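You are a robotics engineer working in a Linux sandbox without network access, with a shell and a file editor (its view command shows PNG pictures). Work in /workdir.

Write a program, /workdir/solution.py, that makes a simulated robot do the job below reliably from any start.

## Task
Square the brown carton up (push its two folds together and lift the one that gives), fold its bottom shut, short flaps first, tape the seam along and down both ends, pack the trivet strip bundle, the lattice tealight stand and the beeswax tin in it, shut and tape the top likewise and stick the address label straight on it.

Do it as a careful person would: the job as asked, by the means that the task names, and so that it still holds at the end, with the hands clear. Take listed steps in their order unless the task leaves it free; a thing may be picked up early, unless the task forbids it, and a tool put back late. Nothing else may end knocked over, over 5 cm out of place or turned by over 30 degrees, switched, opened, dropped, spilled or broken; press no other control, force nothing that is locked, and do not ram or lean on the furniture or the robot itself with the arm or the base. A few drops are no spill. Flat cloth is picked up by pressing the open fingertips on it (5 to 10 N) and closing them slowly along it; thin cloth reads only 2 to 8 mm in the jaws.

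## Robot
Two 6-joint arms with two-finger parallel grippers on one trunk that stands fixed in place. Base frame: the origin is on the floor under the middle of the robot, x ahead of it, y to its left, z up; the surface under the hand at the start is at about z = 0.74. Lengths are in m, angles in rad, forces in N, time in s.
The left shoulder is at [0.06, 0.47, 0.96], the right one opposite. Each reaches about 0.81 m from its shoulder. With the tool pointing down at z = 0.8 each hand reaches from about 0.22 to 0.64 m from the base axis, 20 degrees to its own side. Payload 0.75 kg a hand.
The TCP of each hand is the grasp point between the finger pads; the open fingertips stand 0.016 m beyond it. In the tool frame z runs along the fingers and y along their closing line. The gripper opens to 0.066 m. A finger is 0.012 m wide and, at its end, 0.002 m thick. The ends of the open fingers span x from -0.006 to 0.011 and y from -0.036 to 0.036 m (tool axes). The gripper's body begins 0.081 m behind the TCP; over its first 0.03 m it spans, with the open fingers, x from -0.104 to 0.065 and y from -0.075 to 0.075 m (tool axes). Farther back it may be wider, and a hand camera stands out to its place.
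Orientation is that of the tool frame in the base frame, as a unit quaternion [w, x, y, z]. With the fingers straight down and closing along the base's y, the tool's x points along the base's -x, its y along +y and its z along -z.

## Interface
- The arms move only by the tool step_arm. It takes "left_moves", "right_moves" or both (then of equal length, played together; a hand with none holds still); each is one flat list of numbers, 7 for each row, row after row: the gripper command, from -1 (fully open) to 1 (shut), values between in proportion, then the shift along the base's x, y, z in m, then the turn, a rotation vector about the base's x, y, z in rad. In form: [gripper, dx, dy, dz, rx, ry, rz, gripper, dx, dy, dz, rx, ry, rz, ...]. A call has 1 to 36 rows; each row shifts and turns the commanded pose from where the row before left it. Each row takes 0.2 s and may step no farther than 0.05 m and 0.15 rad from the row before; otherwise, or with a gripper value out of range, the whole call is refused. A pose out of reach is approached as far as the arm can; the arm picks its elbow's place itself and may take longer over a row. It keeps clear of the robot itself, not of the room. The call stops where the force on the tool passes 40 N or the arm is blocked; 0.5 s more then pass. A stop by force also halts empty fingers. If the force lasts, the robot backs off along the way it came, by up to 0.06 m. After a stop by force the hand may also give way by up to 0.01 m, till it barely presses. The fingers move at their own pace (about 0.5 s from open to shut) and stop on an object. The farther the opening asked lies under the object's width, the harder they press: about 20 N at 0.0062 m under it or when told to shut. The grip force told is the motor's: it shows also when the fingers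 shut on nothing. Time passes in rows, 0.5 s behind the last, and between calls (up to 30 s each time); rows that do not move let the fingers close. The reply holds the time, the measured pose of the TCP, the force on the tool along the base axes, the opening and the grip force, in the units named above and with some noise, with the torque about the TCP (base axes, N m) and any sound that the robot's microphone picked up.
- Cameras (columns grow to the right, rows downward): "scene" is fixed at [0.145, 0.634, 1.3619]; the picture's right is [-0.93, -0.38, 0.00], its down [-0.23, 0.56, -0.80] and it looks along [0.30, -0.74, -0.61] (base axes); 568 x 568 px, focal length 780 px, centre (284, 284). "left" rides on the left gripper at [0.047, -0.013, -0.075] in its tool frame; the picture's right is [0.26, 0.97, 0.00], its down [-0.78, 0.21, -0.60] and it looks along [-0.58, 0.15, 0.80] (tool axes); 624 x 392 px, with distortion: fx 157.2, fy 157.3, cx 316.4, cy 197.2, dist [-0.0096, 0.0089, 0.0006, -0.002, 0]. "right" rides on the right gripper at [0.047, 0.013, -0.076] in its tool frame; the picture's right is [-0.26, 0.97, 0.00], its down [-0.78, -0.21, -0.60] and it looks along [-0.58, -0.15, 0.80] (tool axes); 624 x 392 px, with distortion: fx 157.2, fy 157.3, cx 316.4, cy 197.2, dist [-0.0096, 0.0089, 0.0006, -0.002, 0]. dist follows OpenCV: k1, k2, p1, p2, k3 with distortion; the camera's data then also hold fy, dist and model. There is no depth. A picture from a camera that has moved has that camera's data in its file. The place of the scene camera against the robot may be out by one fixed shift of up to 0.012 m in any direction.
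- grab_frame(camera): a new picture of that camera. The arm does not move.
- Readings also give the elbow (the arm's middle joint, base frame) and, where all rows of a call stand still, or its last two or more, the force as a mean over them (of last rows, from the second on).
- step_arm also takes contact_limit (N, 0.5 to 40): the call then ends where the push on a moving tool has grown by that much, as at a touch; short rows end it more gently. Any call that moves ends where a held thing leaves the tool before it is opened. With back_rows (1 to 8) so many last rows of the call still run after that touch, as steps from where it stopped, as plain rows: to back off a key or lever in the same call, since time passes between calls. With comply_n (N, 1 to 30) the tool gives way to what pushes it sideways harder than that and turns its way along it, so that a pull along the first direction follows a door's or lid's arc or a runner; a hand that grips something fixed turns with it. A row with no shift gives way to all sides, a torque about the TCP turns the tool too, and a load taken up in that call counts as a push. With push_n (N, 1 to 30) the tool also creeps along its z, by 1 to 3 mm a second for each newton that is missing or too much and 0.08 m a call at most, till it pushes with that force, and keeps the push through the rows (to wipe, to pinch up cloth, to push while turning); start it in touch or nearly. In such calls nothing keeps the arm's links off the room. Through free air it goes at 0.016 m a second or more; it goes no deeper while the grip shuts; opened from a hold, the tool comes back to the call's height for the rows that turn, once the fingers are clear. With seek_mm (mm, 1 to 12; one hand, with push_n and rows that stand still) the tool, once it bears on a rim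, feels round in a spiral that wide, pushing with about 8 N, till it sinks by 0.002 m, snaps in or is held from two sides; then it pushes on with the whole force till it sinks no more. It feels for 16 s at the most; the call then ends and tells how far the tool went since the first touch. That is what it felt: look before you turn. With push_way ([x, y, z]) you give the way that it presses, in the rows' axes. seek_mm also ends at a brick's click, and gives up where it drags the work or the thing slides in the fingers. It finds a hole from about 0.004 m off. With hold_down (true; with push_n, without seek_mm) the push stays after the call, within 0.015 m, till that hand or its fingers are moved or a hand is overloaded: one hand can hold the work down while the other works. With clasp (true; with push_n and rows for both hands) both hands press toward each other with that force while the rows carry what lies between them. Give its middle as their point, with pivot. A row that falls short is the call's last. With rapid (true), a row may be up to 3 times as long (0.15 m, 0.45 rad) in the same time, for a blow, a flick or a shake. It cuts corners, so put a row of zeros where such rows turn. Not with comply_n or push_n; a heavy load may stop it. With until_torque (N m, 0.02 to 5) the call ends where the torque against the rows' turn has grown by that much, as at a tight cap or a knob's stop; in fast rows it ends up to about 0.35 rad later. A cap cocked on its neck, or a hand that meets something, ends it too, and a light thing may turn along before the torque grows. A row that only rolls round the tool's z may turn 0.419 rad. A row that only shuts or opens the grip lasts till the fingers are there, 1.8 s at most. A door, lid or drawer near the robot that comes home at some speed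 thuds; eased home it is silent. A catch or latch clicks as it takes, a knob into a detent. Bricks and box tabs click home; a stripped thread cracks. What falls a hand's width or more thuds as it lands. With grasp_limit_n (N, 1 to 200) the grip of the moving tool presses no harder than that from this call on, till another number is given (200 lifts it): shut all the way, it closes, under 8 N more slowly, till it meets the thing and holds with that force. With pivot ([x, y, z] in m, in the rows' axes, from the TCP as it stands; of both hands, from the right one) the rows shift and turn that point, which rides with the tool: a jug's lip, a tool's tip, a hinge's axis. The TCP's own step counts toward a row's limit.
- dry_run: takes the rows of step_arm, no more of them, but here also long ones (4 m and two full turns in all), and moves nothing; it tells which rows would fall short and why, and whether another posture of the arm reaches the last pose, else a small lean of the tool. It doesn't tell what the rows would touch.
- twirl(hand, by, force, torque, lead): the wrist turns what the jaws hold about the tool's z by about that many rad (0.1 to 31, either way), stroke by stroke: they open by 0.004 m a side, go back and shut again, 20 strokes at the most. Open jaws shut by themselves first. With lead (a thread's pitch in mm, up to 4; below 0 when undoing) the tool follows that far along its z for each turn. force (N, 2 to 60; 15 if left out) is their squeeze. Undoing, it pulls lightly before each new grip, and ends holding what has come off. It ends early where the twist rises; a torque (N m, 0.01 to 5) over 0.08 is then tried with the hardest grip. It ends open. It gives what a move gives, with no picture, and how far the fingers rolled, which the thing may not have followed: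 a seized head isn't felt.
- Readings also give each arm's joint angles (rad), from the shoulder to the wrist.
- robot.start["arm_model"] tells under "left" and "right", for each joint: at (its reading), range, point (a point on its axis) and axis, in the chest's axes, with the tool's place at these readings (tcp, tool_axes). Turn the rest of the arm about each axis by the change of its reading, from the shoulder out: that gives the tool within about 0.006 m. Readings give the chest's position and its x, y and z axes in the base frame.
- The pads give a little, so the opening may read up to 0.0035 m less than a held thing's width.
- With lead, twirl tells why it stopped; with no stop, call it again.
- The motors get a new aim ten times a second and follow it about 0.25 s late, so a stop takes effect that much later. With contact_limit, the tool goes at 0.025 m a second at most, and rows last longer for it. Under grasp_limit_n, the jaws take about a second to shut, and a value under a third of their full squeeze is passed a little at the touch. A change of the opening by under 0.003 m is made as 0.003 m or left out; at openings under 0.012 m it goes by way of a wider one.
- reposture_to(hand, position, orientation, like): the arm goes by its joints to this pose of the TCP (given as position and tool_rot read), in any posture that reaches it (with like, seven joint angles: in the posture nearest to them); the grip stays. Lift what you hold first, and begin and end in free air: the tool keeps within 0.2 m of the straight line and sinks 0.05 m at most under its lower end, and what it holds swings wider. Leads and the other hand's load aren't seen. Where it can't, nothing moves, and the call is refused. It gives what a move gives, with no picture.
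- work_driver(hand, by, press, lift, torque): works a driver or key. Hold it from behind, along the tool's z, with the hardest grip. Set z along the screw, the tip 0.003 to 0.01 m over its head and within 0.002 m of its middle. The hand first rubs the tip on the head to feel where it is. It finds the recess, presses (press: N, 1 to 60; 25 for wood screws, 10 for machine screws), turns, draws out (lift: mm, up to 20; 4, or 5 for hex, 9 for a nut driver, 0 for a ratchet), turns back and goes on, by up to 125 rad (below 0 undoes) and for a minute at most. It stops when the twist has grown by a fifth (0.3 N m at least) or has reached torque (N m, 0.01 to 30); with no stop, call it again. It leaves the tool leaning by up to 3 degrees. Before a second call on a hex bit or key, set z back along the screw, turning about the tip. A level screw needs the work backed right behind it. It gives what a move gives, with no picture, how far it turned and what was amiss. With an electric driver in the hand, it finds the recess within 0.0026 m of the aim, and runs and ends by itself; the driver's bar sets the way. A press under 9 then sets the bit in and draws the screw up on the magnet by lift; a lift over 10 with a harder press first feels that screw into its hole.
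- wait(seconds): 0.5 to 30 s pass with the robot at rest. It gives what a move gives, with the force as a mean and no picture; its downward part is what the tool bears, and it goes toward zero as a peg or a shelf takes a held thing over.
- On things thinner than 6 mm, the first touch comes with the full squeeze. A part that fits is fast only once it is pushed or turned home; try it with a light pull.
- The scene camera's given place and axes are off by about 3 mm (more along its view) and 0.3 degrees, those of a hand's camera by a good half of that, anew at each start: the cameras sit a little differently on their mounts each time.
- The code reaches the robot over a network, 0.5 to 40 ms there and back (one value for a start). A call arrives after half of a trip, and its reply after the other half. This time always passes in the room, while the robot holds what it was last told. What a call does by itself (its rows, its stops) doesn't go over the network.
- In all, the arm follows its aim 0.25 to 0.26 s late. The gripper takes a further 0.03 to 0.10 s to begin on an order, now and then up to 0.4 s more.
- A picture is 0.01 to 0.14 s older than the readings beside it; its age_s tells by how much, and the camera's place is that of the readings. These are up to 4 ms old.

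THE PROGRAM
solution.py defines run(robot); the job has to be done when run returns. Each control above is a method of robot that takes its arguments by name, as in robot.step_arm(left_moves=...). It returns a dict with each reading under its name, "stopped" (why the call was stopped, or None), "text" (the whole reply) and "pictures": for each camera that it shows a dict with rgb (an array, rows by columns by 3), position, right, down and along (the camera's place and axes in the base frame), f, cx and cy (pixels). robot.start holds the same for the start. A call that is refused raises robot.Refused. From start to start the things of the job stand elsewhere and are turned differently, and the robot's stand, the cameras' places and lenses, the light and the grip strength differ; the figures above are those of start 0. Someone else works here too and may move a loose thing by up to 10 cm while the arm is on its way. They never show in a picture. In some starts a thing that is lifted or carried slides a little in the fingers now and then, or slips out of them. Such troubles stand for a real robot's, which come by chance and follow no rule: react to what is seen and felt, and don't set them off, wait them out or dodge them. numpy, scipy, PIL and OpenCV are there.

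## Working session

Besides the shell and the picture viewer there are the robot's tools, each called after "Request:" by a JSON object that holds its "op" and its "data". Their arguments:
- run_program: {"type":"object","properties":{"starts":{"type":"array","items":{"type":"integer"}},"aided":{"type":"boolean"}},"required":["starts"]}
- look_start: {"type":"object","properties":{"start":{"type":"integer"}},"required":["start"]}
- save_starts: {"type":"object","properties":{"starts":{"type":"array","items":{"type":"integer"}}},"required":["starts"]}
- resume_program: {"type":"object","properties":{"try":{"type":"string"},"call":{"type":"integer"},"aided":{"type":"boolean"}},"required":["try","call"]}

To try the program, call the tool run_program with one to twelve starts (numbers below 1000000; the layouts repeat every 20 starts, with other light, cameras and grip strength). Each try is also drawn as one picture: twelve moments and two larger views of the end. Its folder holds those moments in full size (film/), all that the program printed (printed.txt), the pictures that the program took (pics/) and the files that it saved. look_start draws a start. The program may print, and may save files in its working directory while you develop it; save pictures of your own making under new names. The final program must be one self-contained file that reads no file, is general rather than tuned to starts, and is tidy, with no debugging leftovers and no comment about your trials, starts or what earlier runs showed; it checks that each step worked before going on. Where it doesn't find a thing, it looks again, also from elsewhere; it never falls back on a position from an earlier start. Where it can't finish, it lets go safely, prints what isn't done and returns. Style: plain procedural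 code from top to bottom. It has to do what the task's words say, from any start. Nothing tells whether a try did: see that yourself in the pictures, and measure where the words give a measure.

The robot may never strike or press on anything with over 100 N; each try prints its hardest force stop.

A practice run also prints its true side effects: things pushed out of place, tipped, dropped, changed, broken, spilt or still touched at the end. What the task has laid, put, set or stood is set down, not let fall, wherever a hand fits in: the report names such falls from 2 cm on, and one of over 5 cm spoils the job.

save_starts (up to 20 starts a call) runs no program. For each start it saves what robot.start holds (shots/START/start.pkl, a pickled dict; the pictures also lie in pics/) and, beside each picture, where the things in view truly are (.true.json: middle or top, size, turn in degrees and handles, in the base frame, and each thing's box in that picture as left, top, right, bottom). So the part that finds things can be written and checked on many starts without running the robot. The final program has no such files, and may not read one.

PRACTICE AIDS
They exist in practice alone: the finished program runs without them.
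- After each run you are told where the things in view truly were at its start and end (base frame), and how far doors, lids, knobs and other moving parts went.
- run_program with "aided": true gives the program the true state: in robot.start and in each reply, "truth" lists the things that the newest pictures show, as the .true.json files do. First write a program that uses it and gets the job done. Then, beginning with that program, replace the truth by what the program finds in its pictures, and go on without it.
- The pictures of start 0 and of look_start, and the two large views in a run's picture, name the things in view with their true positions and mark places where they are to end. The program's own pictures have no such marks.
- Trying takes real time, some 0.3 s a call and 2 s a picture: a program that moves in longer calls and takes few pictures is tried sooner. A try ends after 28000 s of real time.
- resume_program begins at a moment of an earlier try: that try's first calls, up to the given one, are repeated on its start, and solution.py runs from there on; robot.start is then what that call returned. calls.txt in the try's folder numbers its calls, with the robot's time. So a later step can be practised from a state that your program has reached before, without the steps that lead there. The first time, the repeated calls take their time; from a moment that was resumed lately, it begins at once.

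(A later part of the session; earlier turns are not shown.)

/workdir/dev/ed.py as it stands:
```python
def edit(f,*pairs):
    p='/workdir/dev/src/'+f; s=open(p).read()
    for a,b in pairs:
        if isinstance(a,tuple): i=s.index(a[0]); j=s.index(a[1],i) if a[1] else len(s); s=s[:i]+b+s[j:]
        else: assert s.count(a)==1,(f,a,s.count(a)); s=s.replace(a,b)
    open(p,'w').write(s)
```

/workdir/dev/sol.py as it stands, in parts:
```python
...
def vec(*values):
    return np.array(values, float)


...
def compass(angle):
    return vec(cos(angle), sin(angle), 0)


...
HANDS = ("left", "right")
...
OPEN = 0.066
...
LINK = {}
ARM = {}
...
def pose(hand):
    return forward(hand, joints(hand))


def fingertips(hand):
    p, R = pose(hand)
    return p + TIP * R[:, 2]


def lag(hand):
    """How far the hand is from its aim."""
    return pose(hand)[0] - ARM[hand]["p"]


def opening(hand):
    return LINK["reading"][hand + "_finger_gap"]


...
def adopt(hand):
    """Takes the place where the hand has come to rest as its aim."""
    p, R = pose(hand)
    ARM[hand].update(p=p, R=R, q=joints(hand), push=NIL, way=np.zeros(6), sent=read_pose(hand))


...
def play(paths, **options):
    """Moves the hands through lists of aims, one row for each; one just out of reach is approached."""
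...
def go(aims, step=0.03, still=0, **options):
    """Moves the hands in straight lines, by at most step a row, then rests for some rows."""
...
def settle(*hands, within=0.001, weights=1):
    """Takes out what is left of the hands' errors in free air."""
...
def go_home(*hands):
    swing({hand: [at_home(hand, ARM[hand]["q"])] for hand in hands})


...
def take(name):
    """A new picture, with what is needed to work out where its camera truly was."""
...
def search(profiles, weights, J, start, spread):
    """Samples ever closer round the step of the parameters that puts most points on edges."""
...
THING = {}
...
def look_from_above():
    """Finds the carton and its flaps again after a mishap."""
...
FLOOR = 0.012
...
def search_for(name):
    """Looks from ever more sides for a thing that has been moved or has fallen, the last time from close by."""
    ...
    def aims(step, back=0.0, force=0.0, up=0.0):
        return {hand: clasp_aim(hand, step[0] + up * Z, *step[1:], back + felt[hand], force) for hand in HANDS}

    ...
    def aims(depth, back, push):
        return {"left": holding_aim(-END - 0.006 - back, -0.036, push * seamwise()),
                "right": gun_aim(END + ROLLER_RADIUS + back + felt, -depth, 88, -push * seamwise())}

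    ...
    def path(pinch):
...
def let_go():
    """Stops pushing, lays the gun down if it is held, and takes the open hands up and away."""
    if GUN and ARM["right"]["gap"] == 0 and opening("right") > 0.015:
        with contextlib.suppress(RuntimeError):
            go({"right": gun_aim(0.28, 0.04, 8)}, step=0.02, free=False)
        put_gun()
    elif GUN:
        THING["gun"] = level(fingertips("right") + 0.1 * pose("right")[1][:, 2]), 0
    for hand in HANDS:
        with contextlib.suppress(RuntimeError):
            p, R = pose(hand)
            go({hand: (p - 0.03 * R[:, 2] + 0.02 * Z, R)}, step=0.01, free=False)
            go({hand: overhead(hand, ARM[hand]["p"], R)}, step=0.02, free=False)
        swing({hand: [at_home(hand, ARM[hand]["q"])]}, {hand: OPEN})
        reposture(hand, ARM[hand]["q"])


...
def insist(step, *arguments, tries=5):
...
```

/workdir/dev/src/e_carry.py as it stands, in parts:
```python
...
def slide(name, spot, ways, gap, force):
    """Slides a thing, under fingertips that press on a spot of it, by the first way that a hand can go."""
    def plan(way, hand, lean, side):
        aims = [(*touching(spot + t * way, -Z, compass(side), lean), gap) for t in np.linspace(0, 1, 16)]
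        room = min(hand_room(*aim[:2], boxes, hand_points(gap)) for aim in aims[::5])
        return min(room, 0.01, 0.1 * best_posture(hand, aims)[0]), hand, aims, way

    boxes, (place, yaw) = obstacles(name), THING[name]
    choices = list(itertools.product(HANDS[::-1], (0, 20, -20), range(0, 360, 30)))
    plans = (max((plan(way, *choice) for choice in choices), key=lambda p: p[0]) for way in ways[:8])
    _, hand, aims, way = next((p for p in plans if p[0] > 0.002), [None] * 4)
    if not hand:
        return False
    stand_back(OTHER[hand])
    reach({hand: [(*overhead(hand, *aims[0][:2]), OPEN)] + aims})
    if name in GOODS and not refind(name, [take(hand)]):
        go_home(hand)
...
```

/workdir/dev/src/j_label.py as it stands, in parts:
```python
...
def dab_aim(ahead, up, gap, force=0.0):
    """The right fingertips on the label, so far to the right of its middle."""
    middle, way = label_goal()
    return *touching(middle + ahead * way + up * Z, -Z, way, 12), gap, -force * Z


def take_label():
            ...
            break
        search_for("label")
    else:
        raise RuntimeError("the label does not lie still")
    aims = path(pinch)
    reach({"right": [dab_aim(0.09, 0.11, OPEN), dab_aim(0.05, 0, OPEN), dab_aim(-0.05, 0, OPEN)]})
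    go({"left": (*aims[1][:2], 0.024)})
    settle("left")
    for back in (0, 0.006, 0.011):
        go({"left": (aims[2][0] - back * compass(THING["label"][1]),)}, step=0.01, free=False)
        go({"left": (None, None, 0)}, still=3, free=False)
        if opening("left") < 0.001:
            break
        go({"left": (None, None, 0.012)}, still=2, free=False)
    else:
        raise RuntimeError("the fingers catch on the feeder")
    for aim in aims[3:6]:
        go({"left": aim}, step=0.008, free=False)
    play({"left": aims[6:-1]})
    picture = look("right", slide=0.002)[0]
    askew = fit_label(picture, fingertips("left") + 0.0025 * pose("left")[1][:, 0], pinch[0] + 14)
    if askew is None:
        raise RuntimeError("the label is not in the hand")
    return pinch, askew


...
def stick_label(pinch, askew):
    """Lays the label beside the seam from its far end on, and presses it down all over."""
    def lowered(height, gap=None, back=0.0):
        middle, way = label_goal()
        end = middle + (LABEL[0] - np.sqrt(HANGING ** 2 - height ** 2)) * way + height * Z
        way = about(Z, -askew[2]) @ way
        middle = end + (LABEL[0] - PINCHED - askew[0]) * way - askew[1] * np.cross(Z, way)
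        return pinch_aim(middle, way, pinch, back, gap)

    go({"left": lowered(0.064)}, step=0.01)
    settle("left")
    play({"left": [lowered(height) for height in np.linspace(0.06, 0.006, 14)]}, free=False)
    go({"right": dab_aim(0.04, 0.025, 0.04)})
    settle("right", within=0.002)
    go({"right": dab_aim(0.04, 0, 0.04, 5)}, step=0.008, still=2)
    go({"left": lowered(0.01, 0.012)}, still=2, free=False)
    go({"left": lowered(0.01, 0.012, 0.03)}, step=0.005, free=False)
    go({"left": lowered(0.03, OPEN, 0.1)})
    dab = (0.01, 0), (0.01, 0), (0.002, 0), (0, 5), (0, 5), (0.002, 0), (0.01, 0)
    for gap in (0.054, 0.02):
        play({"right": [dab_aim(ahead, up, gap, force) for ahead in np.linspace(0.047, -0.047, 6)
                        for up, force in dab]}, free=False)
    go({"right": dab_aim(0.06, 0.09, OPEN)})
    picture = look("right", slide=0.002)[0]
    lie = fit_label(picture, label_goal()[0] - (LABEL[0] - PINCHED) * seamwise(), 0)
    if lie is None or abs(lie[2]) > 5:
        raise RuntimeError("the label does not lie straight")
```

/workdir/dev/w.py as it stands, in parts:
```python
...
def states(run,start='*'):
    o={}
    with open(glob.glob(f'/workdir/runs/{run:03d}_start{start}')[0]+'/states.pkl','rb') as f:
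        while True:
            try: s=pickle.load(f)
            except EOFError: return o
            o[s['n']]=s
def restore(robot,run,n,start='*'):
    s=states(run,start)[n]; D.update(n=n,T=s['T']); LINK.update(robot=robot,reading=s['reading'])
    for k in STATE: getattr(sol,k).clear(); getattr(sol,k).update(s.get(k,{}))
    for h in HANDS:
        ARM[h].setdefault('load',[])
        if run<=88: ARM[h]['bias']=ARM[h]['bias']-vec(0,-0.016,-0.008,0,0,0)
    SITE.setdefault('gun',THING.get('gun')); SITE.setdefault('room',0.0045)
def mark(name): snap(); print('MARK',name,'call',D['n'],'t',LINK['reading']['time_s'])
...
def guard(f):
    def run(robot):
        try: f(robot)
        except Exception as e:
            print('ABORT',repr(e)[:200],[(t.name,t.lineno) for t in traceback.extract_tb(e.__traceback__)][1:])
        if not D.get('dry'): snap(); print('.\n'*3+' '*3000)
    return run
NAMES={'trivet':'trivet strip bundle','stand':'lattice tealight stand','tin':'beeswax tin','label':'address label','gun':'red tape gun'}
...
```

View /tmp/m.png

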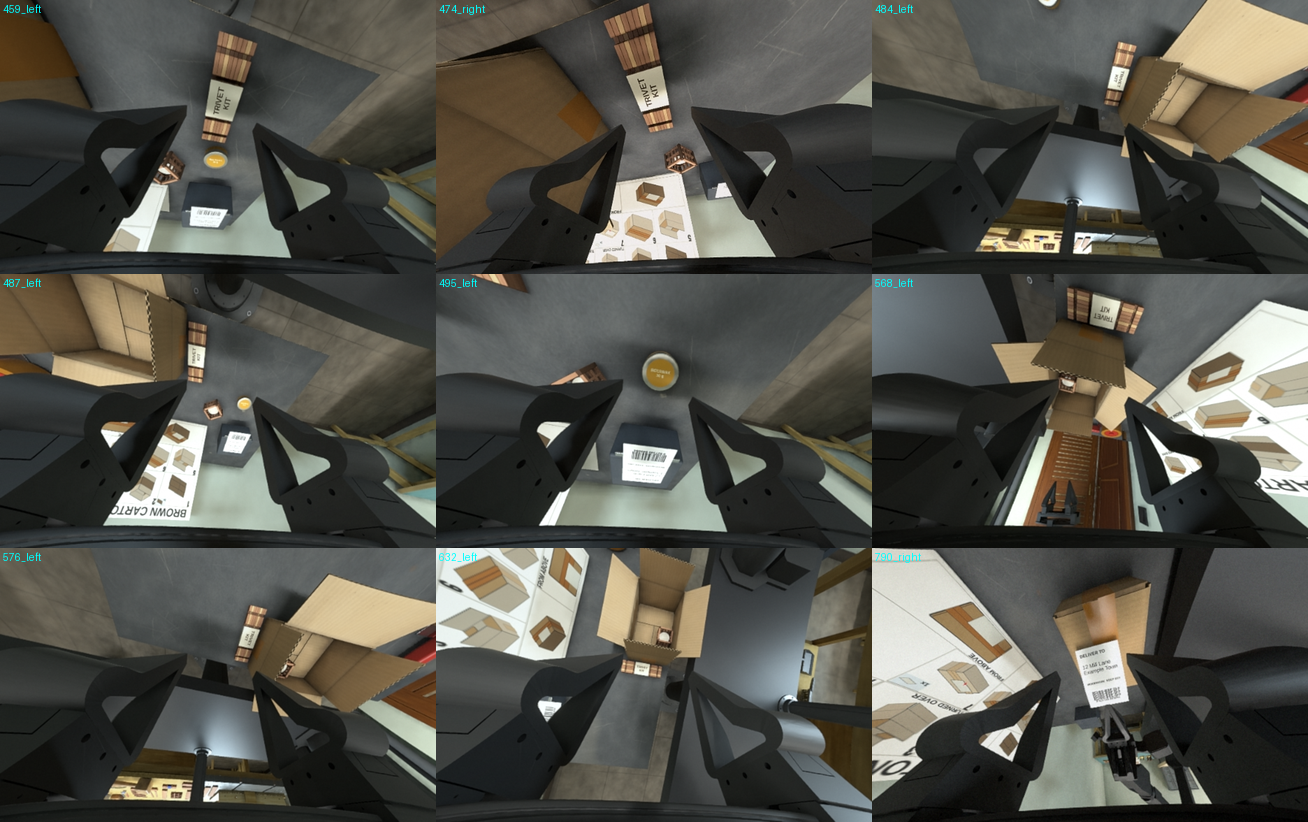

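```bash
cd /workdir; python3 - <<'E'
import glob
for d in sorted(glob.glob('runs/140_*')+glob.glob('runs/132_start8[6-9]')):
    L=[l.split() for l in open(d+'/calls.txt')]; L=[l for l in L if l[0].isdigit()]
    g=[i for i,l in enumerate(L) if l[3]=='grab_frame']
    a,b=(g[-2],g[-1]) if d.endswith('92') else (g[-3],g[-2])
    print(d[-2:],L[a][0],[round(float(L[i][1])-float(L[i-1][1]),1) for i in range(a+1,b)])
E
```

```text
86 769 [3.5, 1.4, 0.7, 0.7, 0.8, 1.3, 1.3, 1.2, 1.5, 2.1, 4.4]
87 758 [3.1, 1.3, 0.7, 0.7, 1.2, 1.3, 1.1, 1.5, 2.3, 4.3]
88 696 [3.1, 1.3, 0.8, 0.7, 0.7, 1.1, 1.3, 1.1, 1.5, 2.1, 4.3]
89 744 [3.9, 1.4, 0.7, 0.7, 0.7, 1.4, 1.3, 1.1, 1.6, 2.1, 4.3]
90 825 [4.3, 1.3, 0.8, 0.9, 0.7, 1.3, 1.6, 1.1, 1.5, 2.3, 4.3]
91 753 [3.3, 1.3, 1.0, 0.7, 0.7, 1.3, 1.5, 1.1, 1.5, 2.2, 4.3]
92 716 [3.1, 1.4, 0.7, 0.7, 0.8, 1.1, 1.5, 2.3, 0.7, 1.5, 1.2, 0.7, 1.6, 0.9, 1.5, 2.2, 4.3]
93 567 [4.3, 11.5, 0.7, 0.9, 0.7, 1.6, 0.7, 0.9, 0.7, 1.7]
94 723 [3.1, 1.6, 0.8, 0.7, 1.1, 1.5, 1.1, 1.5, 2.2, 4.3]
95 772 [4.7, 1.3, 0.7, 0.8, 0.9, 1.3, 1.5, 2.1, 0.7, 1.5, 1.2, 1.5, 2.1, 4.3]
```

```bash
cd /workdir; python3 - <<'E'
import glob,re,pickle,numpy as np,sys
sys.path.insert(0,'dev')
import w
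for f in sorted(glob.glob('runs/*/printed.txt')):
    t=open(f).read(); m=re.search(r'MARK take_label call (\d+)',t)
    if m and int(f[5:8])>60:
        n=int(m[1]); s=f.split('start')[1].split('/')[0]
        try: S=w.states(int(f[5:8]),s)
        except Exception as e: continue
        k=min(i for i in range(n-12,n) if i in S and S[i]['ARM']['left']['gap']==0)
        fit=float(re.findall(r'-?\d+\.\d*(?:e-?\d+)?',[l for l in t.split('\n') if 'label fit' in l][0])[0])
        shut=[S[i]['reading']['left_finger_gap'] for i in S if i<k-20 and S[i]['ARM']['left']['gap']==0]
        print(f[5:8],s,round(fit*1000,1),[round(S[i]['reading']['left_finger_gap']*1000,1) for i in range(k,k+5)],'empty',shut and np.round(np.percentile(shut,[50,90])*1000,1))
E
```

```text
091 44 1.9 [0.3, 0.1, 0.1, 0.1, 0.1] empty [0. 0.]
091 47 3.8 [1.3, 0.0, 0.0, 0.0, 0.0] empty [0. 0.]
091 50 0.5 [0.0, 0.0, 0.0, 0.0, 0.0] empty [0. 0.]
098 25 -7.7 [0.0, 0.0, 0.0, 0.0, 0.0] empty [ 0.  48.4]
098 35 -4.8 [0.0, 0.0, 0.0, 0.0, 0.0] empty [ 0.  51.2]
098 48 1.3 [0.1, 0.0, 0.0, 0.0, 0.0] empty [ 0.  41.9]
098 49 1.0 [0.3, 0.0, 0.0, 0.0, 0.0] empty [0. 0.]
098 52 -0.9 [0.0, 0.0, 0.0, 0.0, 0.0] empty [ 0.  48.6]
106 54 -2.7 [0.0, 0.0, 0.0, 0.0, 0.0] empty [ 0.  48.7]
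106 55 -7.7 [4.1, 0.1, 0.1, 0.1, 0.1] empty [ 0.  51.7]
106 56 2.4 [0.0, 0.0, 0.0, 0.0, 0.0] empty [ 0.  48.2]
```

```bash
cd /workdir; python3 - <<'E'
import sys; sys.path.insert(0,'dev')
from ed import edit
edit('j_label.py',(('''    for back in (0, 0.006, 0.011):''','''    play({"left": aims[6:-1]})'''),'''    for back in (0, 0.005, 0.01):
        on_feeder = (aims[2][0] - back * compass(THING["label"][1]),)
        go({"left": on_feeder}, step=0.01, free=False)
        go({"left": (None, None, 0)}, still=3, free=False)
        go({"left": aims[3]}, step=0.008, free=False)
        print('   pinch',back,opening("left"),LINK['reading']['left_force'])
        if opening("left") < 0.0015:
            break
        go({"left": on_feeder}, step=0.005, free=False)
        go({"left": (None, None, 0.012)}, still=2, free=False)
    else:
        raise RuntimeError("the fingers catch on the feeder")
    for aim in aims[4:6]:
        go({"left": aim}, step=0.008, free=False)
'''),
(('''    go({"left": lowered(0.064)}, step=0.01)''','''    go({"left": lowered(0.01, 0.012)}, still=2'''),'''    with contextlib.suppress(RuntimeError):
        go({"left": lowered(0.064)}, step=0.01)
        settle("left")
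        play({"left": [lowered(height) for height in np.linspace(0.06, 0.006, 14)]}, free=False)
        go({"right": dab_aim(0.04, 0.025, 0.04)})
        settle("right", within=0.002)
        go({"right": dab_aim(0.04, 0, 0.04, 5)}, step=0.008, still=2)
'''),
('''    dab = (0.01, 0)''','''    go({"right": dab_aim(0.04, 0.01, 0.04)})
    dab = (0.01, 0)'''),
('''    """Lays the label beside the seam from its far end on, and presses it down all over."""''',
'''    """Lays the label beside the seam from its far end on; presses it down all over, even if it slips out early."""'''))
edit('e_carry.py',('(0, 20, -20), range(0, 360, 30)','(0, 20, -20, -35), range(0, 360, 30)'))
E
dev/final; grep -n "reposture" runs/140_start90/calls.txt | tr '\n' ';'; cat /tmp/main_solution.py
```

```text
48:48 117.3 s reposture_to;75:75 166.3 s reposture_to;102:102 205.5 s reposture_to;106:106 211.9 s reposture_to;182:182 342.2 s reposture_to;184:184 348.0 s reposture_to;204:204 381.7 s reposture_to;206:206 388.8 s reposture_to;414:414 796.0 s reposture_to;416:416 801.0 s reposture_to;455:455 867.5 s reposture_to;457:457 874.9 s reposture_to;823:823 1602.2 s reposture_to;857:857 1671.6 s reposture_to;861:861 1677.0 s reposture_to;import sys; sys.path.insert(0,'/workdir/dev')
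from w import *
run=guard(sol.run)
```

```bash
cd /workdir; cp /tmp/main_solution.py solution.py; sed -n '76,103p' runs/140_start90/calls.txt | awk '{printf "%s:%s:%s ",$1,$2,substr($4,1,4)}'; ls runs/140_start90/pics | grep png | sort -n | sed -n '14,30p' | tr '\n' ' '
```

```text
76:174.1:step 77:174.1:grab 78:174.2:grab 79:177.6:step 80:178.3:step 81:179.2:step 82:180.0:step 83:180.7:step 84:181.6:step 85:182.9:step 86:184.1:step 87:185.4:step 88:186.7:step 89:187.9:step 90:189.2:step 91:190.6:step 92:191.5:step 93:193.2:step 94:194.3:step 95:195.4:step 96:196.9:step 97:198.5:step 98:200.3:step 99:201.9:step 100:203.2:step 101:204.8:step 102:205.5:repo 103:207.1:step 031_right.png 034_right.png 035_scene.png 044_left.png 067_left.png 086_right.png 093_right.png 099_left.png 100_right.png 134_left.png 135_right.png 139_left.png 140_right.png 146_left.png 148_right.png 151_right.png 158_right.png 
```

Request:
{"op": "run_program", "data": {"starts": [93,90,92], "aided": true}}

```text
start 93: the program ran to its end; ended at 1524 s after 767 calls; force stops 0; side effects: none; picture: runs/141_start93/film.png
truly, at the start (base frame, m): brown carton middle [0.407, -0.123, 0.742], turned -82.0 degrees; trivet strip bundle middle [0.331, 0.087, 0.749], turned 123.0 degrees; brown carton inside top [0.363, -0.129, 0.813], turned -82.0 degrees; lattice tealight stand middle [0.489, 0.054, 0.76], turned 38.0 degrees; beeswax tin middle [0.438, 0.152, 0.75], turned 96.0 degrees; address label middle [0.579, 0.166, 0.815], turned -86.0 degrees; brown carton left bottom flap middle [0.321, -0.099, 0.748], turned to 0.0 degrees (shut 90.0, open 0.0); label feeder middle [0.605, 0.168, 0.777], turned -86.0 degrees; brown carton front bottom flap middle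 [0.322, -0.135, 0.742], turned to 0.0 degrees (shut 90.0, open 0.0); brown carton back bottom flap middle [0.341, -0.273, 0.751], turned to 0.0 degrees (shut 90.0, open 0.0); brown carton left wall middle [0.403, -0.088, 0.748], turned to 2.0 degrees (shut 90.0, open 0.0); brown carton back wall middle [0.426, -0.262, 0.751], turned to 178.0 degrees (shut 90.0, open 0.0); brown carton right bottom flap middle [0.349, -0.308, 0.744], turned to -0.0 degrees (shut 90.0, open 0.0); brown carton right wall middle [0.431, -0.297, 0.744], turned to 2.0 degrees (shut 90.0, open 0.0); brown carton left top flap middle [0.484, -0.077, 0.748], turned to 0.0 degrees (shut 90.0, open 0.0); brown carton front top flap middle [0.493, -0.111, 0.742], turned to 0.0 degrees (shut 90.0, open 0.0)
truly, at the end (base frame, m): brown carton middle [0.388, -0.174, 0.792], turned -89.0 degrees; address label middle [0.341, -0.174, 0.845], turned 180.0 degrees; red tape gun middle [0.489, -0.488, 0.769], turned 4.0 degrees; brown carton right top flap middle [0.317, -0.246, 0.839], turned to 90.0 degrees (shut 90.0, open 0.0); brown carton right wall middle [0.317, -0.282, 0.792], turned to 89.4 degrees (shut 90.0, open 0.0); brown carton front top flap middle [0.353, -0.174, 0.843], turned to 90.3 degrees (shut 90.0, open 0.0); brown carton back top flap middle [0.28, -0.176, 0.843], turned to 90.2 degrees (shut 90.0, open 0.0); brown carton back wall middle [0.245, -0.176, 0.792], turned to 90.6 degrees (shut 90.0, open 0.0)
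truly, parts that move: brown carton left bottom flap turns from 90 (shut) to 0 (open) degrees: 0 at the start, 0 to 139.1 on the way, 89.7 at the end; brown carton front bottom flap turns from 90 (shut) to 0 (open) degrees: 0 at the start, -1.4 to 90.5 on the way, 90 at the end; brown carton back bottom flap turns from 90 (shut) to 0 (open) degrees: 0 at the start, 0 to 90.5 on the way, 90 at the end; brown carton left wall turns from 90 (shut) to 0 (open) degrees: 2 at the start, 2 to 135 on the way, 89.4 at the end; brown carton back wall turns from 90 (shut) to 0 (open) degrees: 178 at the start, 45 to 178 on the way, 90.6 at the end; brown carton right bottom flap turns from 90 (shut) to 0 (open) degrees: -0 at the start, -0 to 140 on the way, 89.7 at the end; brown carton right wall turns from 90 (shut) to 0 (open) degrees: 2 at the start, 2 to 135 on the way, 89.4 at the end; brown carton left top flap turns from 90 (shut) to 0 (open) degrees: 0 at the start, 0 to 139.5 on the way, 90 at the end

start 90: the program ran to its end; ended at 1612 s after 824 calls; force stops 0; side effects: none; picture: runs/141_start90/film.png
truly, at the start (base frame, m): brown carton middle [0.418, -0.13, 0.742], turned 89.0 degrees; trivet strip bundle middle [0.376, 0.225, 0.749], turned -73.0 degrees; brown carton inside top [0.462, -0.131, 0.813], turned 89.0 degrees; lattice tealight stand middle [0.257, 0.16, 0.76], turned -104.0 degrees; beeswax tin middle [0.263, 0.266, 0.75], turned 165.0 degrees; address label middle [0.49, 0.25, 0.815], turned -90.0 degrees; brown carton front top flap middle [0.331, -0.129, 0.742], turned to 0.0 degrees (shut 90.0, open 0.0); brown carton back top flap middle [0.334, 0.011, 0.751], turned to 0.0 degrees (shut 90.0, open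 0.0); brown carton left top flap middle [0.335, -0.164, 0.748], turned to 0.0 degrees (shut 90.0, open 0.0); brown carton back wall middle [0.42, 0.01, 0.751], turned to 178.0 degrees (shut 90.0, open 0.0); brown carton left wall middle [0.417, -0.165, 0.748], turned to 2.0 degrees (shut 90.0, open 0.0); brown carton right top flap middle [0.338, 0.046, 0.744], turned to -0.0 degrees (shut 90.0, open 0.0); brown carton front bottom flap middle [0.504, -0.131, 0.742], turned to 0.0 degrees (shut 90.0, open 0.0); brown carton left bottom flap middle [0.5, -0.167, 0.748], turned to 0.0 degrees (shut 90.0, open 0.0); brown carton back bottom flap middle [0.506, 0.008, 0.751], turned to 0.0 degrees (shut 90.0, open 0.0); label feeder middle [0.516, 0.25, 0.777], turned -90.0 degrees
truly, at the end (base frame, m): brown carton middle [0.25, -0.183, 0.792], turned 92.0 degrees; address label middle [0.347, -0.18, 0.845], turned -179.0 degrees; red tape gun middle [0.42, -0.453, 0.769], turned 13.0 degrees; brown carton left top flap middle [0.323, -0.252, 0.839], turned to 90.0 degrees (shut 90.0, open 0.0); brown carton left wall middle [0.324, -0.287, 0.792], turned to 89.5 degrees (shut 90.0, open 0.0); brown carton back top flap middle [0.357, -0.179, 0.843], turned to 90.3 degrees (shut 90.0, open 0.0); brown carton front top flap middle [0.285, -0.182, 0.843], turned to 90.3 degrees (shut 90.0, open 0.0); brown carton back wall middle [0.393, -0.178, 0.792], turned to 90.5 degrees (shut 90.0, open 0.0); brown carton right top flap middle [0.32, -0.109, 0.839], turned to 90.0 degrees (shut 90.0, open 0.0)
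truly, parts that move: brown carton front top flap turns from 90 (shut) to 0 (open) degrees: 0 at the start, -91.9 to 90.4 on the way, 90.3 at the end; brown carton back top flap turns from 90 (shut) to 0 (open) degrees: 0 at the start, -101.1 to 90.4 on the way, 90.3 at the end; brown carton left top flap turns from 90 (shut) to 0 (open) degrees: 0 at the start, 0 to 135.9 on the way, 90 at the end; brown carton back wall turns from 90 (shut) to 0 (open) degrees: 178 at the start, 45 to 178 on the way, 90.5 at the end; brown carton left wall turns from 90 (shut) to 0 (open) degrees: 2 at the start, 2 to 135 on the way, 89.5 at the end; brown carton right top flap turns from 90 (shut) to 0 (open) degrees: -0 at the start, -0 to 140.1 on the way, 90 at the end; brown carton front bottom flap turns from 90 (shut) to 0 (open) degrees: 0 at the start, 0 to 90.6 on the way, 90 at the end; brown carton left bottom flap turns from 90 (shut) to 0 (open) degrees: 0 at the start, 0 to 140.3 on the way, 89.7 at the end

start 92: the program ran to its end; ended at 1430 s after 721 calls; force stops 0; side effects: none; picture: runs/141_start92/film.png
truly, at the start (base frame, m): brown carton middle [0.364, -0.141, 0.742], turned -100.0 degrees; trivet strip bundle middle [0.266, 0.237, 0.749], turned 9.0 degrees; brown carton inside top [0.321, -0.134, 0.813], turned -100.0 degrees; lattice tealight stand middle [0.446, 0.078, 0.76], turned -22.0 degrees; beeswax tin middle [0.318, 0.063, 0.75], turned 94.0 degrees; address label middle [0.44, 0.2, 0.815], turned -90.0 degrees; brown carton left wall middle [0.37, -0.107, 0.748], turned to 2.0 degrees (shut 90.0, open 0.0); brown carton left bottom flap middle [0.289, -0.092, 0.748], turned to 0.0 degrees (shut 90.0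, open 0.0); brown carton front bottom flap middle [0.279, -0.126, 0.742], turned to 0.0 degrees (shut 90.0, open 0.0); brown carton left top flap middle [0.452, -0.121, 0.748], turned to 0.0 degrees (shut 90.0, open 0.0); brown carton front top flap middle [0.45, -0.156, 0.742], turned to 0.0 degrees (shut 90.0, open 0.0); brown carton back wall middle [0.341, -0.279, 0.751], turned to 178.0 degrees (shut 90.0, open 0.0); brown carton back bottom flap middle [0.256, -0.264, 0.751], turned to 0.0 degrees (shut 90.0, open 0.0); label feeder middle [0.466, 0.2, 0.777], turned -90.0 degrees; brown carton back top flap middle [0.426, -0.294, 0.751], turned to 0.0 degrees (shut 90.0, open 0.0); brown carton right wall middle [0.335, -0.314, 0.744], turned to 2.0 degrees (shut 90.0, open 0.0)
truly, at the end (base frame, m): brown carton middle [0.395, -0.17, 0.792], turned -89.0 degrees; address label middle [0.349, -0.173, 0.845], turned -179.0 degrees; red tape gun middle [0.374, -0.505, 0.769], turned 10.0 degrees; brown carton right top flap middle [0.324, -0.243, 0.839], turned to 90.0 degrees (shut 90.0, open 0.0); brown carton right wall middle [0.325, -0.279, 0.792], turned to 89.2 degrees (shut 90.0, open 0.0); brown carton front top flap middle [0.36, -0.171, 0.843], turned to 90.3 degrees (shut 90.0, open 0.0); brown carton back top flap middle [0.288, -0.174, 0.843], turned to 90.3 degrees (shut 90.0, open 0.0); brown carton back wall middle [0.252, -0.174, 0.792], turned to 90.8 degrees (shut 90.0, open 0.0); brown carton left top flap middle [0.323, -0.101, 0.839], turned to 90.0 degrees (shut 90.0, open 0.0); leaflet middle [0.654, -0.17, 0.873], turned -90.0 degrees
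truly, parts that move: brown carton left wall turns from 90 (shut) to 0 (open) degrees: 2 at the start, 2 to 135 on the way, 89.2 at the end; brown carton left bottom flap turns from 90 (shut) to 0 (open) degrees: 0 at the start, 0 to 139.5 on the way, 89.7 at the end; brown carton front bottom flap turns from 90 (shut) to 0 (open) degrees: 0 at the start, -1.4 to 90.4 on the way, 90 at the end; brown carton left top flap turns from 90 (shut) to 0 (open) degrees: 0 at the start, 0 to 139.9 on the way, 90 at the end; brown carton front top flap turns from 90 (shut) to 0 (open) degrees: 0 at the start, -100.3 to 90.4 on the way, 90.3 at the end; brown carton back wall turns from 90 (shut) to 0 (open) degrees: 178 at the start, 45 to 178 on the way, 90.8 at the end; brown carton back bottom flap turns from 90 (shut) to 0 (open) degrees: 0 at the start, -1 to 90.3 on the way, 90 at the end; brown carton back top flap turns from 90 (shut) to 0 (open) degrees: 0 at the start, -89.7 to 90.4 on the way, 90.3 at the end
```

```bash
cd /workdir; grep -h "pinch\|label fit\|RETRY" runs/141_*/printed.txt | cut -c1-150; grep "MARK splay\|   put\|MARK carry\|found" runs/141_start93/printed.txt; awk '$1>418 && $1<545 && $4=="grab_frame" {printf "%s ",$1}' runs/140_start93/calls.txt; echo; sed -n '434,446p;522,534p' runs/140_start93/calls.txt | awk '{printf "%s:%s:%s ",$1,$2,substr($4,1,4)}'
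```

```text
   pinch 0 0.0002 [3.2, -3.3, -6.1]
   label fit [ 0.0018 -0.0003  0.4882 -3.5467] 0.93
   label fit [ 0.0004 -0.0007 -0.5511 -0.0005] 0.97
   pinch 0 0.0003 [3.5, -3.8, -5.2]
   label fit [ 0.0003 -0.0022  0.3428 -4.4216] 0.95
   label fit [ 0.0018 -0.001  -0.2237 -0.0019] 0.97
   pinch 0 0.0 [7.1, -4.7, -5.9]
   label fit [-0.0025  0.0004  1.0646 -2.9643] 0.92
   label fit [-0.0004 -0.0015 -0.7365 -0.0013] 0.97
   put left trivet from [0.335 0.086 0.763] to [0.323 0.133 0.763] ok
MARK carry:trivet -> True call 46 t 102.0
MARK splay call 394 t 795.5
MARK carry:trivet -> False call 395 t 800.9
   put left trivet from [0.325 0.133 0.763] to [0.318 0.033 0.763] ok
MARK carry:trivet -> True call 411 t 834.8
   put right trivet from [0.322 0.029 0.763] to [ 0.347 -0.158  0.778] ok
MARK carry:trivet -> True call 428 t 869.1
MARK carry:tin -> False call 428 t 869.1
   put left tin from [0.444 0.151 0.762] to [0.32  0.036 0.762] ok
MARK carry:tin -> True call 448 t 904.8
   put right tin from [0.321 0.034 0.763] to [ 0.285 -0.134  0.781] ok
MARK carry:tin -> True call 469 t 945.4
MARK carry:stand -> False call 469 t 945.4
   put left stand from [0.494 0.051 0.779] to [0.322 0.033 0.779] ok
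MARK carry:stand -> True call 490 t 987.1
   put right stand from [0.323 0.032 0.779] to [ 0.283 -0.203  0.798] ok
MARK carry:stand -> True call 511 t 1030.2
426 436 439 442 446 460 466 477 482 497 504 516 524 527 530 542 543 
434:877.0:step 435:878.4:step 436:878.4:grab 437:880.7:step 438:887.8:step 439:887.8:grab 440:890.2:step 441:896.9:step 442:896.9:grab 443:899.9:step 444:908.0:step 445:909.5:step 446:909.5:grab 522:1067.7:step 523:1072.5:step 524:1072.5:grab 525:1074.6:step 526:1081.5:step 527:1081.5:grab 528:1083.7:step 529:1090.4:step 530:1090.4:grab 531:1093.6:step 532:1100.0:step 533:1100.7:step 534:1101.6:step 
```

```bash
cd /workdir; sed -n '424,436p;513,524p' runs/140_start93/calls.txt | awk '{printf "%s:%s:%s ",$1,$2,substr($4,1,4)}'
cat > solution.py <<'E'
import sys; sys.path.insert(0,'/workdir/dev')
from w import *
def tt(tag):
    t=take('left')['truth'].get(NAMES['trivet']); print(tag,t and (t['centre'],t['yaw'],t['tilt']),'tip',fingertips('left').round(3),'lag',(lag('left')*1000).round(),LINK['reading']['left_force'])
def main(robot):
    restore(robot,141,394,'93'); LINK['reading']=robot.start
    for h in HANDS: adopt(h); ARM[h]['gap']=OPEN
    print('pose',pose('left')[0],pose('left')[1][:,2],pose('left')[1][:,0]); tt('now')
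    go_home(*HANDS); look_from_above()
    THING['tin']=(vec(0.28,-0.089,FLOOR),0); THING['stand']=(vec(0.281,-0.159,FLOOR),0); THING['trivet']=(vec(0.333,-0.027,0),0)
    sol.search_for('trivet')
    f=sol.follow
    def g(paths,**kw):
        r=f(paths,**kw)
        if any(t.name=='slide' for t in traceback.extract_stack()): tt('  slide %s'%list(paths)); print('     z',pose('left')[1][:,2],'x',pose('left')[1][:,0])
        return r
    sol.follow=g
    mark('ready')
    insist(pack,tries=2)
run=guard(main)
E
```

```text
424:850.8:step 425:852.5:step 426:852.5:grab 427:853.5:step 428:855.0:step 429:860.1:step 430:861.0:step 431:863.7:step 432:868.1:step 433:869.3:step 434:877.0:step 435:878.4:step 436:878.4:grab 513:1046.7:step 514:1054.4:step 515:1055.5:step 516:1055.5:grab 517:1057.6:step 518:1059.3:step 519:1063.2:step 520:1064.5:step 521:1066.2:step 522:1067.7:step 523:1072.5:step 524:1072.5:grab 
```

Request:
{"op": "resume_program", "data": {"try": "140_start93", "call": 515, "aided": true}}

```text
start 93: the program ran to its end; ended at 1247 s after 92 calls; force stops 0; side effects: none; picture: runs/142_start93/film.png
truly, at the start (base frame, m): brown carton middle [0.407, -0.123, 0.742], turned -82.0 degrees; trivet strip bundle middle [0.331, 0.087, 0.749], turned 123.0 degrees; brown carton inside top [0.363, -0.129, 0.813], turned -82.0 degrees; lattice tealight stand middle [0.489, 0.054, 0.76], turned 38.0 degrees; beeswax tin middle [0.438, 0.152, 0.75], turned 96.0 degrees; address label middle [0.579, 0.166, 0.815], turned -86.0 degrees; brown carton left bottom flap middle [0.321, -0.099, 0.748], turned to 0.0 degrees (shut 90.0, open 0.0); label feeder middle [0.605, 0.168, 0.777], turned -86.0 degrees; brown carton front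 bottom flap middle [0.322, -0.135, 0.742], turned to 0.0 degrees (shut 90.0, open 0.0); brown carton back bottom flap middle [0.341, -0.273, 0.751], turned to 0.0 degrees (shut 90.0, open 0.0); brown carton left wall middle [0.403, -0.088, 0.748], turned to 2.0 degrees (shut 90.0, open 0.0); brown carton back wall middle [0.426, -0.262, 0.751], turned to 178.0 degrees (shut 90.0, open 0.0); brown carton right bottom flap middle [0.349, -0.308, 0.744], turned to -0.0 degrees (shut 90.0, open 0.0); brown carton right wall middle [0.431, -0.297, 0.744], turned to 2.0 degrees (shut 90.0, open 0.0); brown carton left top flap middle [0.484, -0.077, 0.748], turned to 0.0 degrees (shut 90.0, open 0.0); brown carton front top flap middle [0.493, -0.111, 0.742], turned to 0.0 degrees (shut 90.0, open 0.0)
truly, at the end (base frame, m): brown carton middle [0.39, -0.175, 0.792], turned -91.0 degrees; trivet strip bundle middle [0.346, -0.191, 0.757], turned -92.0 degrees; lattice tealight stand middle [0.273, -0.222, 0.767], turned -91.0 degrees; beeswax tin middle [0.279, -0.131, 0.757], turned -86.0 degrees; address label middle [0.579, 0.166, 0.815], turned -86.0 degrees; brown carton right top flap middle [0.315, -0.281, 0.875], turned to -0.1 degrees (shut 90.0, open 0.0); red tape gun middle [0.492, -0.489, 0.769], turned 2.0 degrees; brown carton right wall middle [0.315, -0.281, 0.792], turned to 88.8 degrees (shut 90.0, open 0.0); brown carton front top flap middle [0.42, -0.176, 0.862], turned to -58.7 degrees (shut 90.0, open 0.0); brown carton back top flap middle [0.218, -0.173, 0.865], turned to -52.1 degrees (shut 90.0, open 0.0)
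truly, parts that move: brown carton left bottom flap turns from 90 (shut) to 0 (open) degrees: 0 at the start, 0 to 139.3 on the way, 89.8 at the end; brown carton front bottom flap turns from 90 (shut) to 0 (open) degrees: 0 at the start, -0.6 to 90.4 on the way, 90.2 at the end; brown carton back bottom flap turns from 90 (shut) to 0 (open) degrees: 0 at the start, 0 to 90.4 on the way, 90.1 at the end; brown carton left wall turns from 90 (shut) to 0 (open) degrees: 2 at the start, 2 to 135 on the way, 88.8 at the end; brown carton back wall turns from 90 (shut) to 0 (open) degrees: 178 at the start, 45 to 178 on the way, 91.2 at the end; brown carton right bottom flap turns from 90 (shut) to 0 (open) degrees: -0 at the start, -0 to 140.2 on the way, 89.8 at the end; brown carton right wall turns from 90 (shut) to 0 (open) degrees: 2 at the start, 2 to 135 on the way, 88.8 at the end; brown carton left top flap turns from 90 (shut) to 0 (open) degrees: 0 at the start, 0 to 0.1 on the way, 0.1 at the end
```

```bash
cd /workdir; cut -c1-170 runs/142_start93/printed.txt | head -50
```

```text
pose [ 0.3374 -0.0351  0.9778] [-0.0016 -0.3402 -0.9403] [ 0.0032  0.9403 -0.3402]
now ([0.333, -0.028, 0.749], -175.0, 0) tip [ 0.337 -0.041  0.963] lag [0. 0. 0.] [-6.4, 10.6, -3.5]
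look_from_above n=399 (0.320 -0.171 0.793) yaw -91 c 89 f -60 0 -53 -0 90 91 90 91 | err 2 -0 1 a 0.1 c 0
MARK search_for:trivet call 413 t 1112.1
   found trivet [ 0.337 -0.027  0.   ] 5.0 trivet truly (array([ 0.335, -0.029,  0.749]), -175, 0)
MARK ready call 413 t 1112.1
MARK carry:trivet -> False call 414 t 1114.8
MARK carry:trivet -> False call 414 t 1114.8
MARK carry:trivet -> False call 414 t 1114.8
MARK carry:trivet -> False call 414 t 1114.8
MARK carry:trivet -> False call 414 t 1114.8
MARK carry:trivet -> False call 414 t 1114.8
MARK carry:trivet -> False call 414 t 1114.8
MARK carry:trivet -> False call 414 t 1114.8
MARK carry:trivet -> False call 414 t 1114.8
  slide ['right'] ([0.333, -0.028, 0.749], -175.0, 0) tip [0.308 0.262 1.027] lag [-2.  2.  2.] [-0.4, -1.2, -0.3]
     z [-0.0012 -0.0088 -1.    ] x [-0.2649  0.9642 -0.0081]
  slide ['left'] ([0.333, -0.028, 0.749], -175.0, 0) tip [ 0.336 -0.031  0.969] lag [ 1. -1.  2.] [-7.7, 8.5, -2.8]
     z [-0.2909 -0.4732 -0.8315] x [-0.3967 -0.7312  0.5549]
  slide ['left'] ([0.333, -0.028, 0.749], -175.0, 0) tip [ 0.337 -0.031  0.8  ] lag [1. 3. 6.] [1.8, -1.2, 2.9]
     z [-0.2826 -0.4791 -0.8311] x [-0.3964 -0.7306  0.5559]
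  slide ['left'] ([0.333, -0.028, 0.749], -175.0, 0) tip [ 0.333 -0.031  0.761] lag [-2.  3. -3.] [-1.8, 3.2, 8.2]
     z [-0.2879 -0.4723 -0.8331] x [-0.4006 -0.7308  0.5527]
  slide ['left'] ([0.33, 0.046, 0.749], -167.0, 0) tip [0.33  0.046 0.762] lag [-6. -0.  1.] [3.8, -7.2, 3.1]
     z [-0.2814 -0.474  -0.8343] x [-0.4041 -0.7301  0.5511]
  slide ['left'] ([0.33, 0.047, 0.749], -167.0, 0) tip [0.331 0.05  0.784] lag [-5.  4. -3.] [-0.5, 0.0, -5.0]
     z [-0.2894 -0.4655 -0.8364] x [-0.3965 -0.737   0.5474]
  slide ['left'] ([0.33, 0.047, 0.749], -167.0, 0) tip [0.336 0.041 0.967] lag [ 1. -5.  1.] [-0.7, 0.5, -4.3]
     z [-0.2917 -0.485  -0.8245] x [-0.4037 -0.719   0.5658]
  slide ['left'] ([0.33, 0.047, 0.749], -167.0, 0) tip [0.276 0.125 1.072] lag [ 1. -6.  2.] [4.4, -4.8, 2.4]
     z [-0.1664 -0.5859 -0.7931] x [-0.4375 -0.677   0.5919]
MARK search_for:trivet call 444 t 1173.8
   found trivet [0.335 0.045 0.   ] 12.0 trivet truly (array([0.333, 0.046, 0.749]), -167, 0)
MARK carry:trivet -> False call 444 t 1173.8
MARK carry:trivet -> False call 444 t 1173.8
   put left trivet from [0.337 0.047 0.763] to [0.28  0.036 0.763] ok
MARK carry:trivet -> True call 463 t 1207.6
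MARK carry:trivet -> False call 463 t 1207.6
MARK carry:trivet -> False call 463 t 1207.6
   put right trivet from [0.28  0.011 0.763] to [ 0.343 -0.213  0.777] ok
MARK carry:trivet -> True call 486 t 1247.4
.
.
.
                                                                                                                                                                          
```

```bash
cd /workdir; dev/final; cp dev/final.py solution.py; cp dev/final.py /tmp/v143.py; python3 -c "import solution"; grep -c "print(" solution.py
```

```text
2
```

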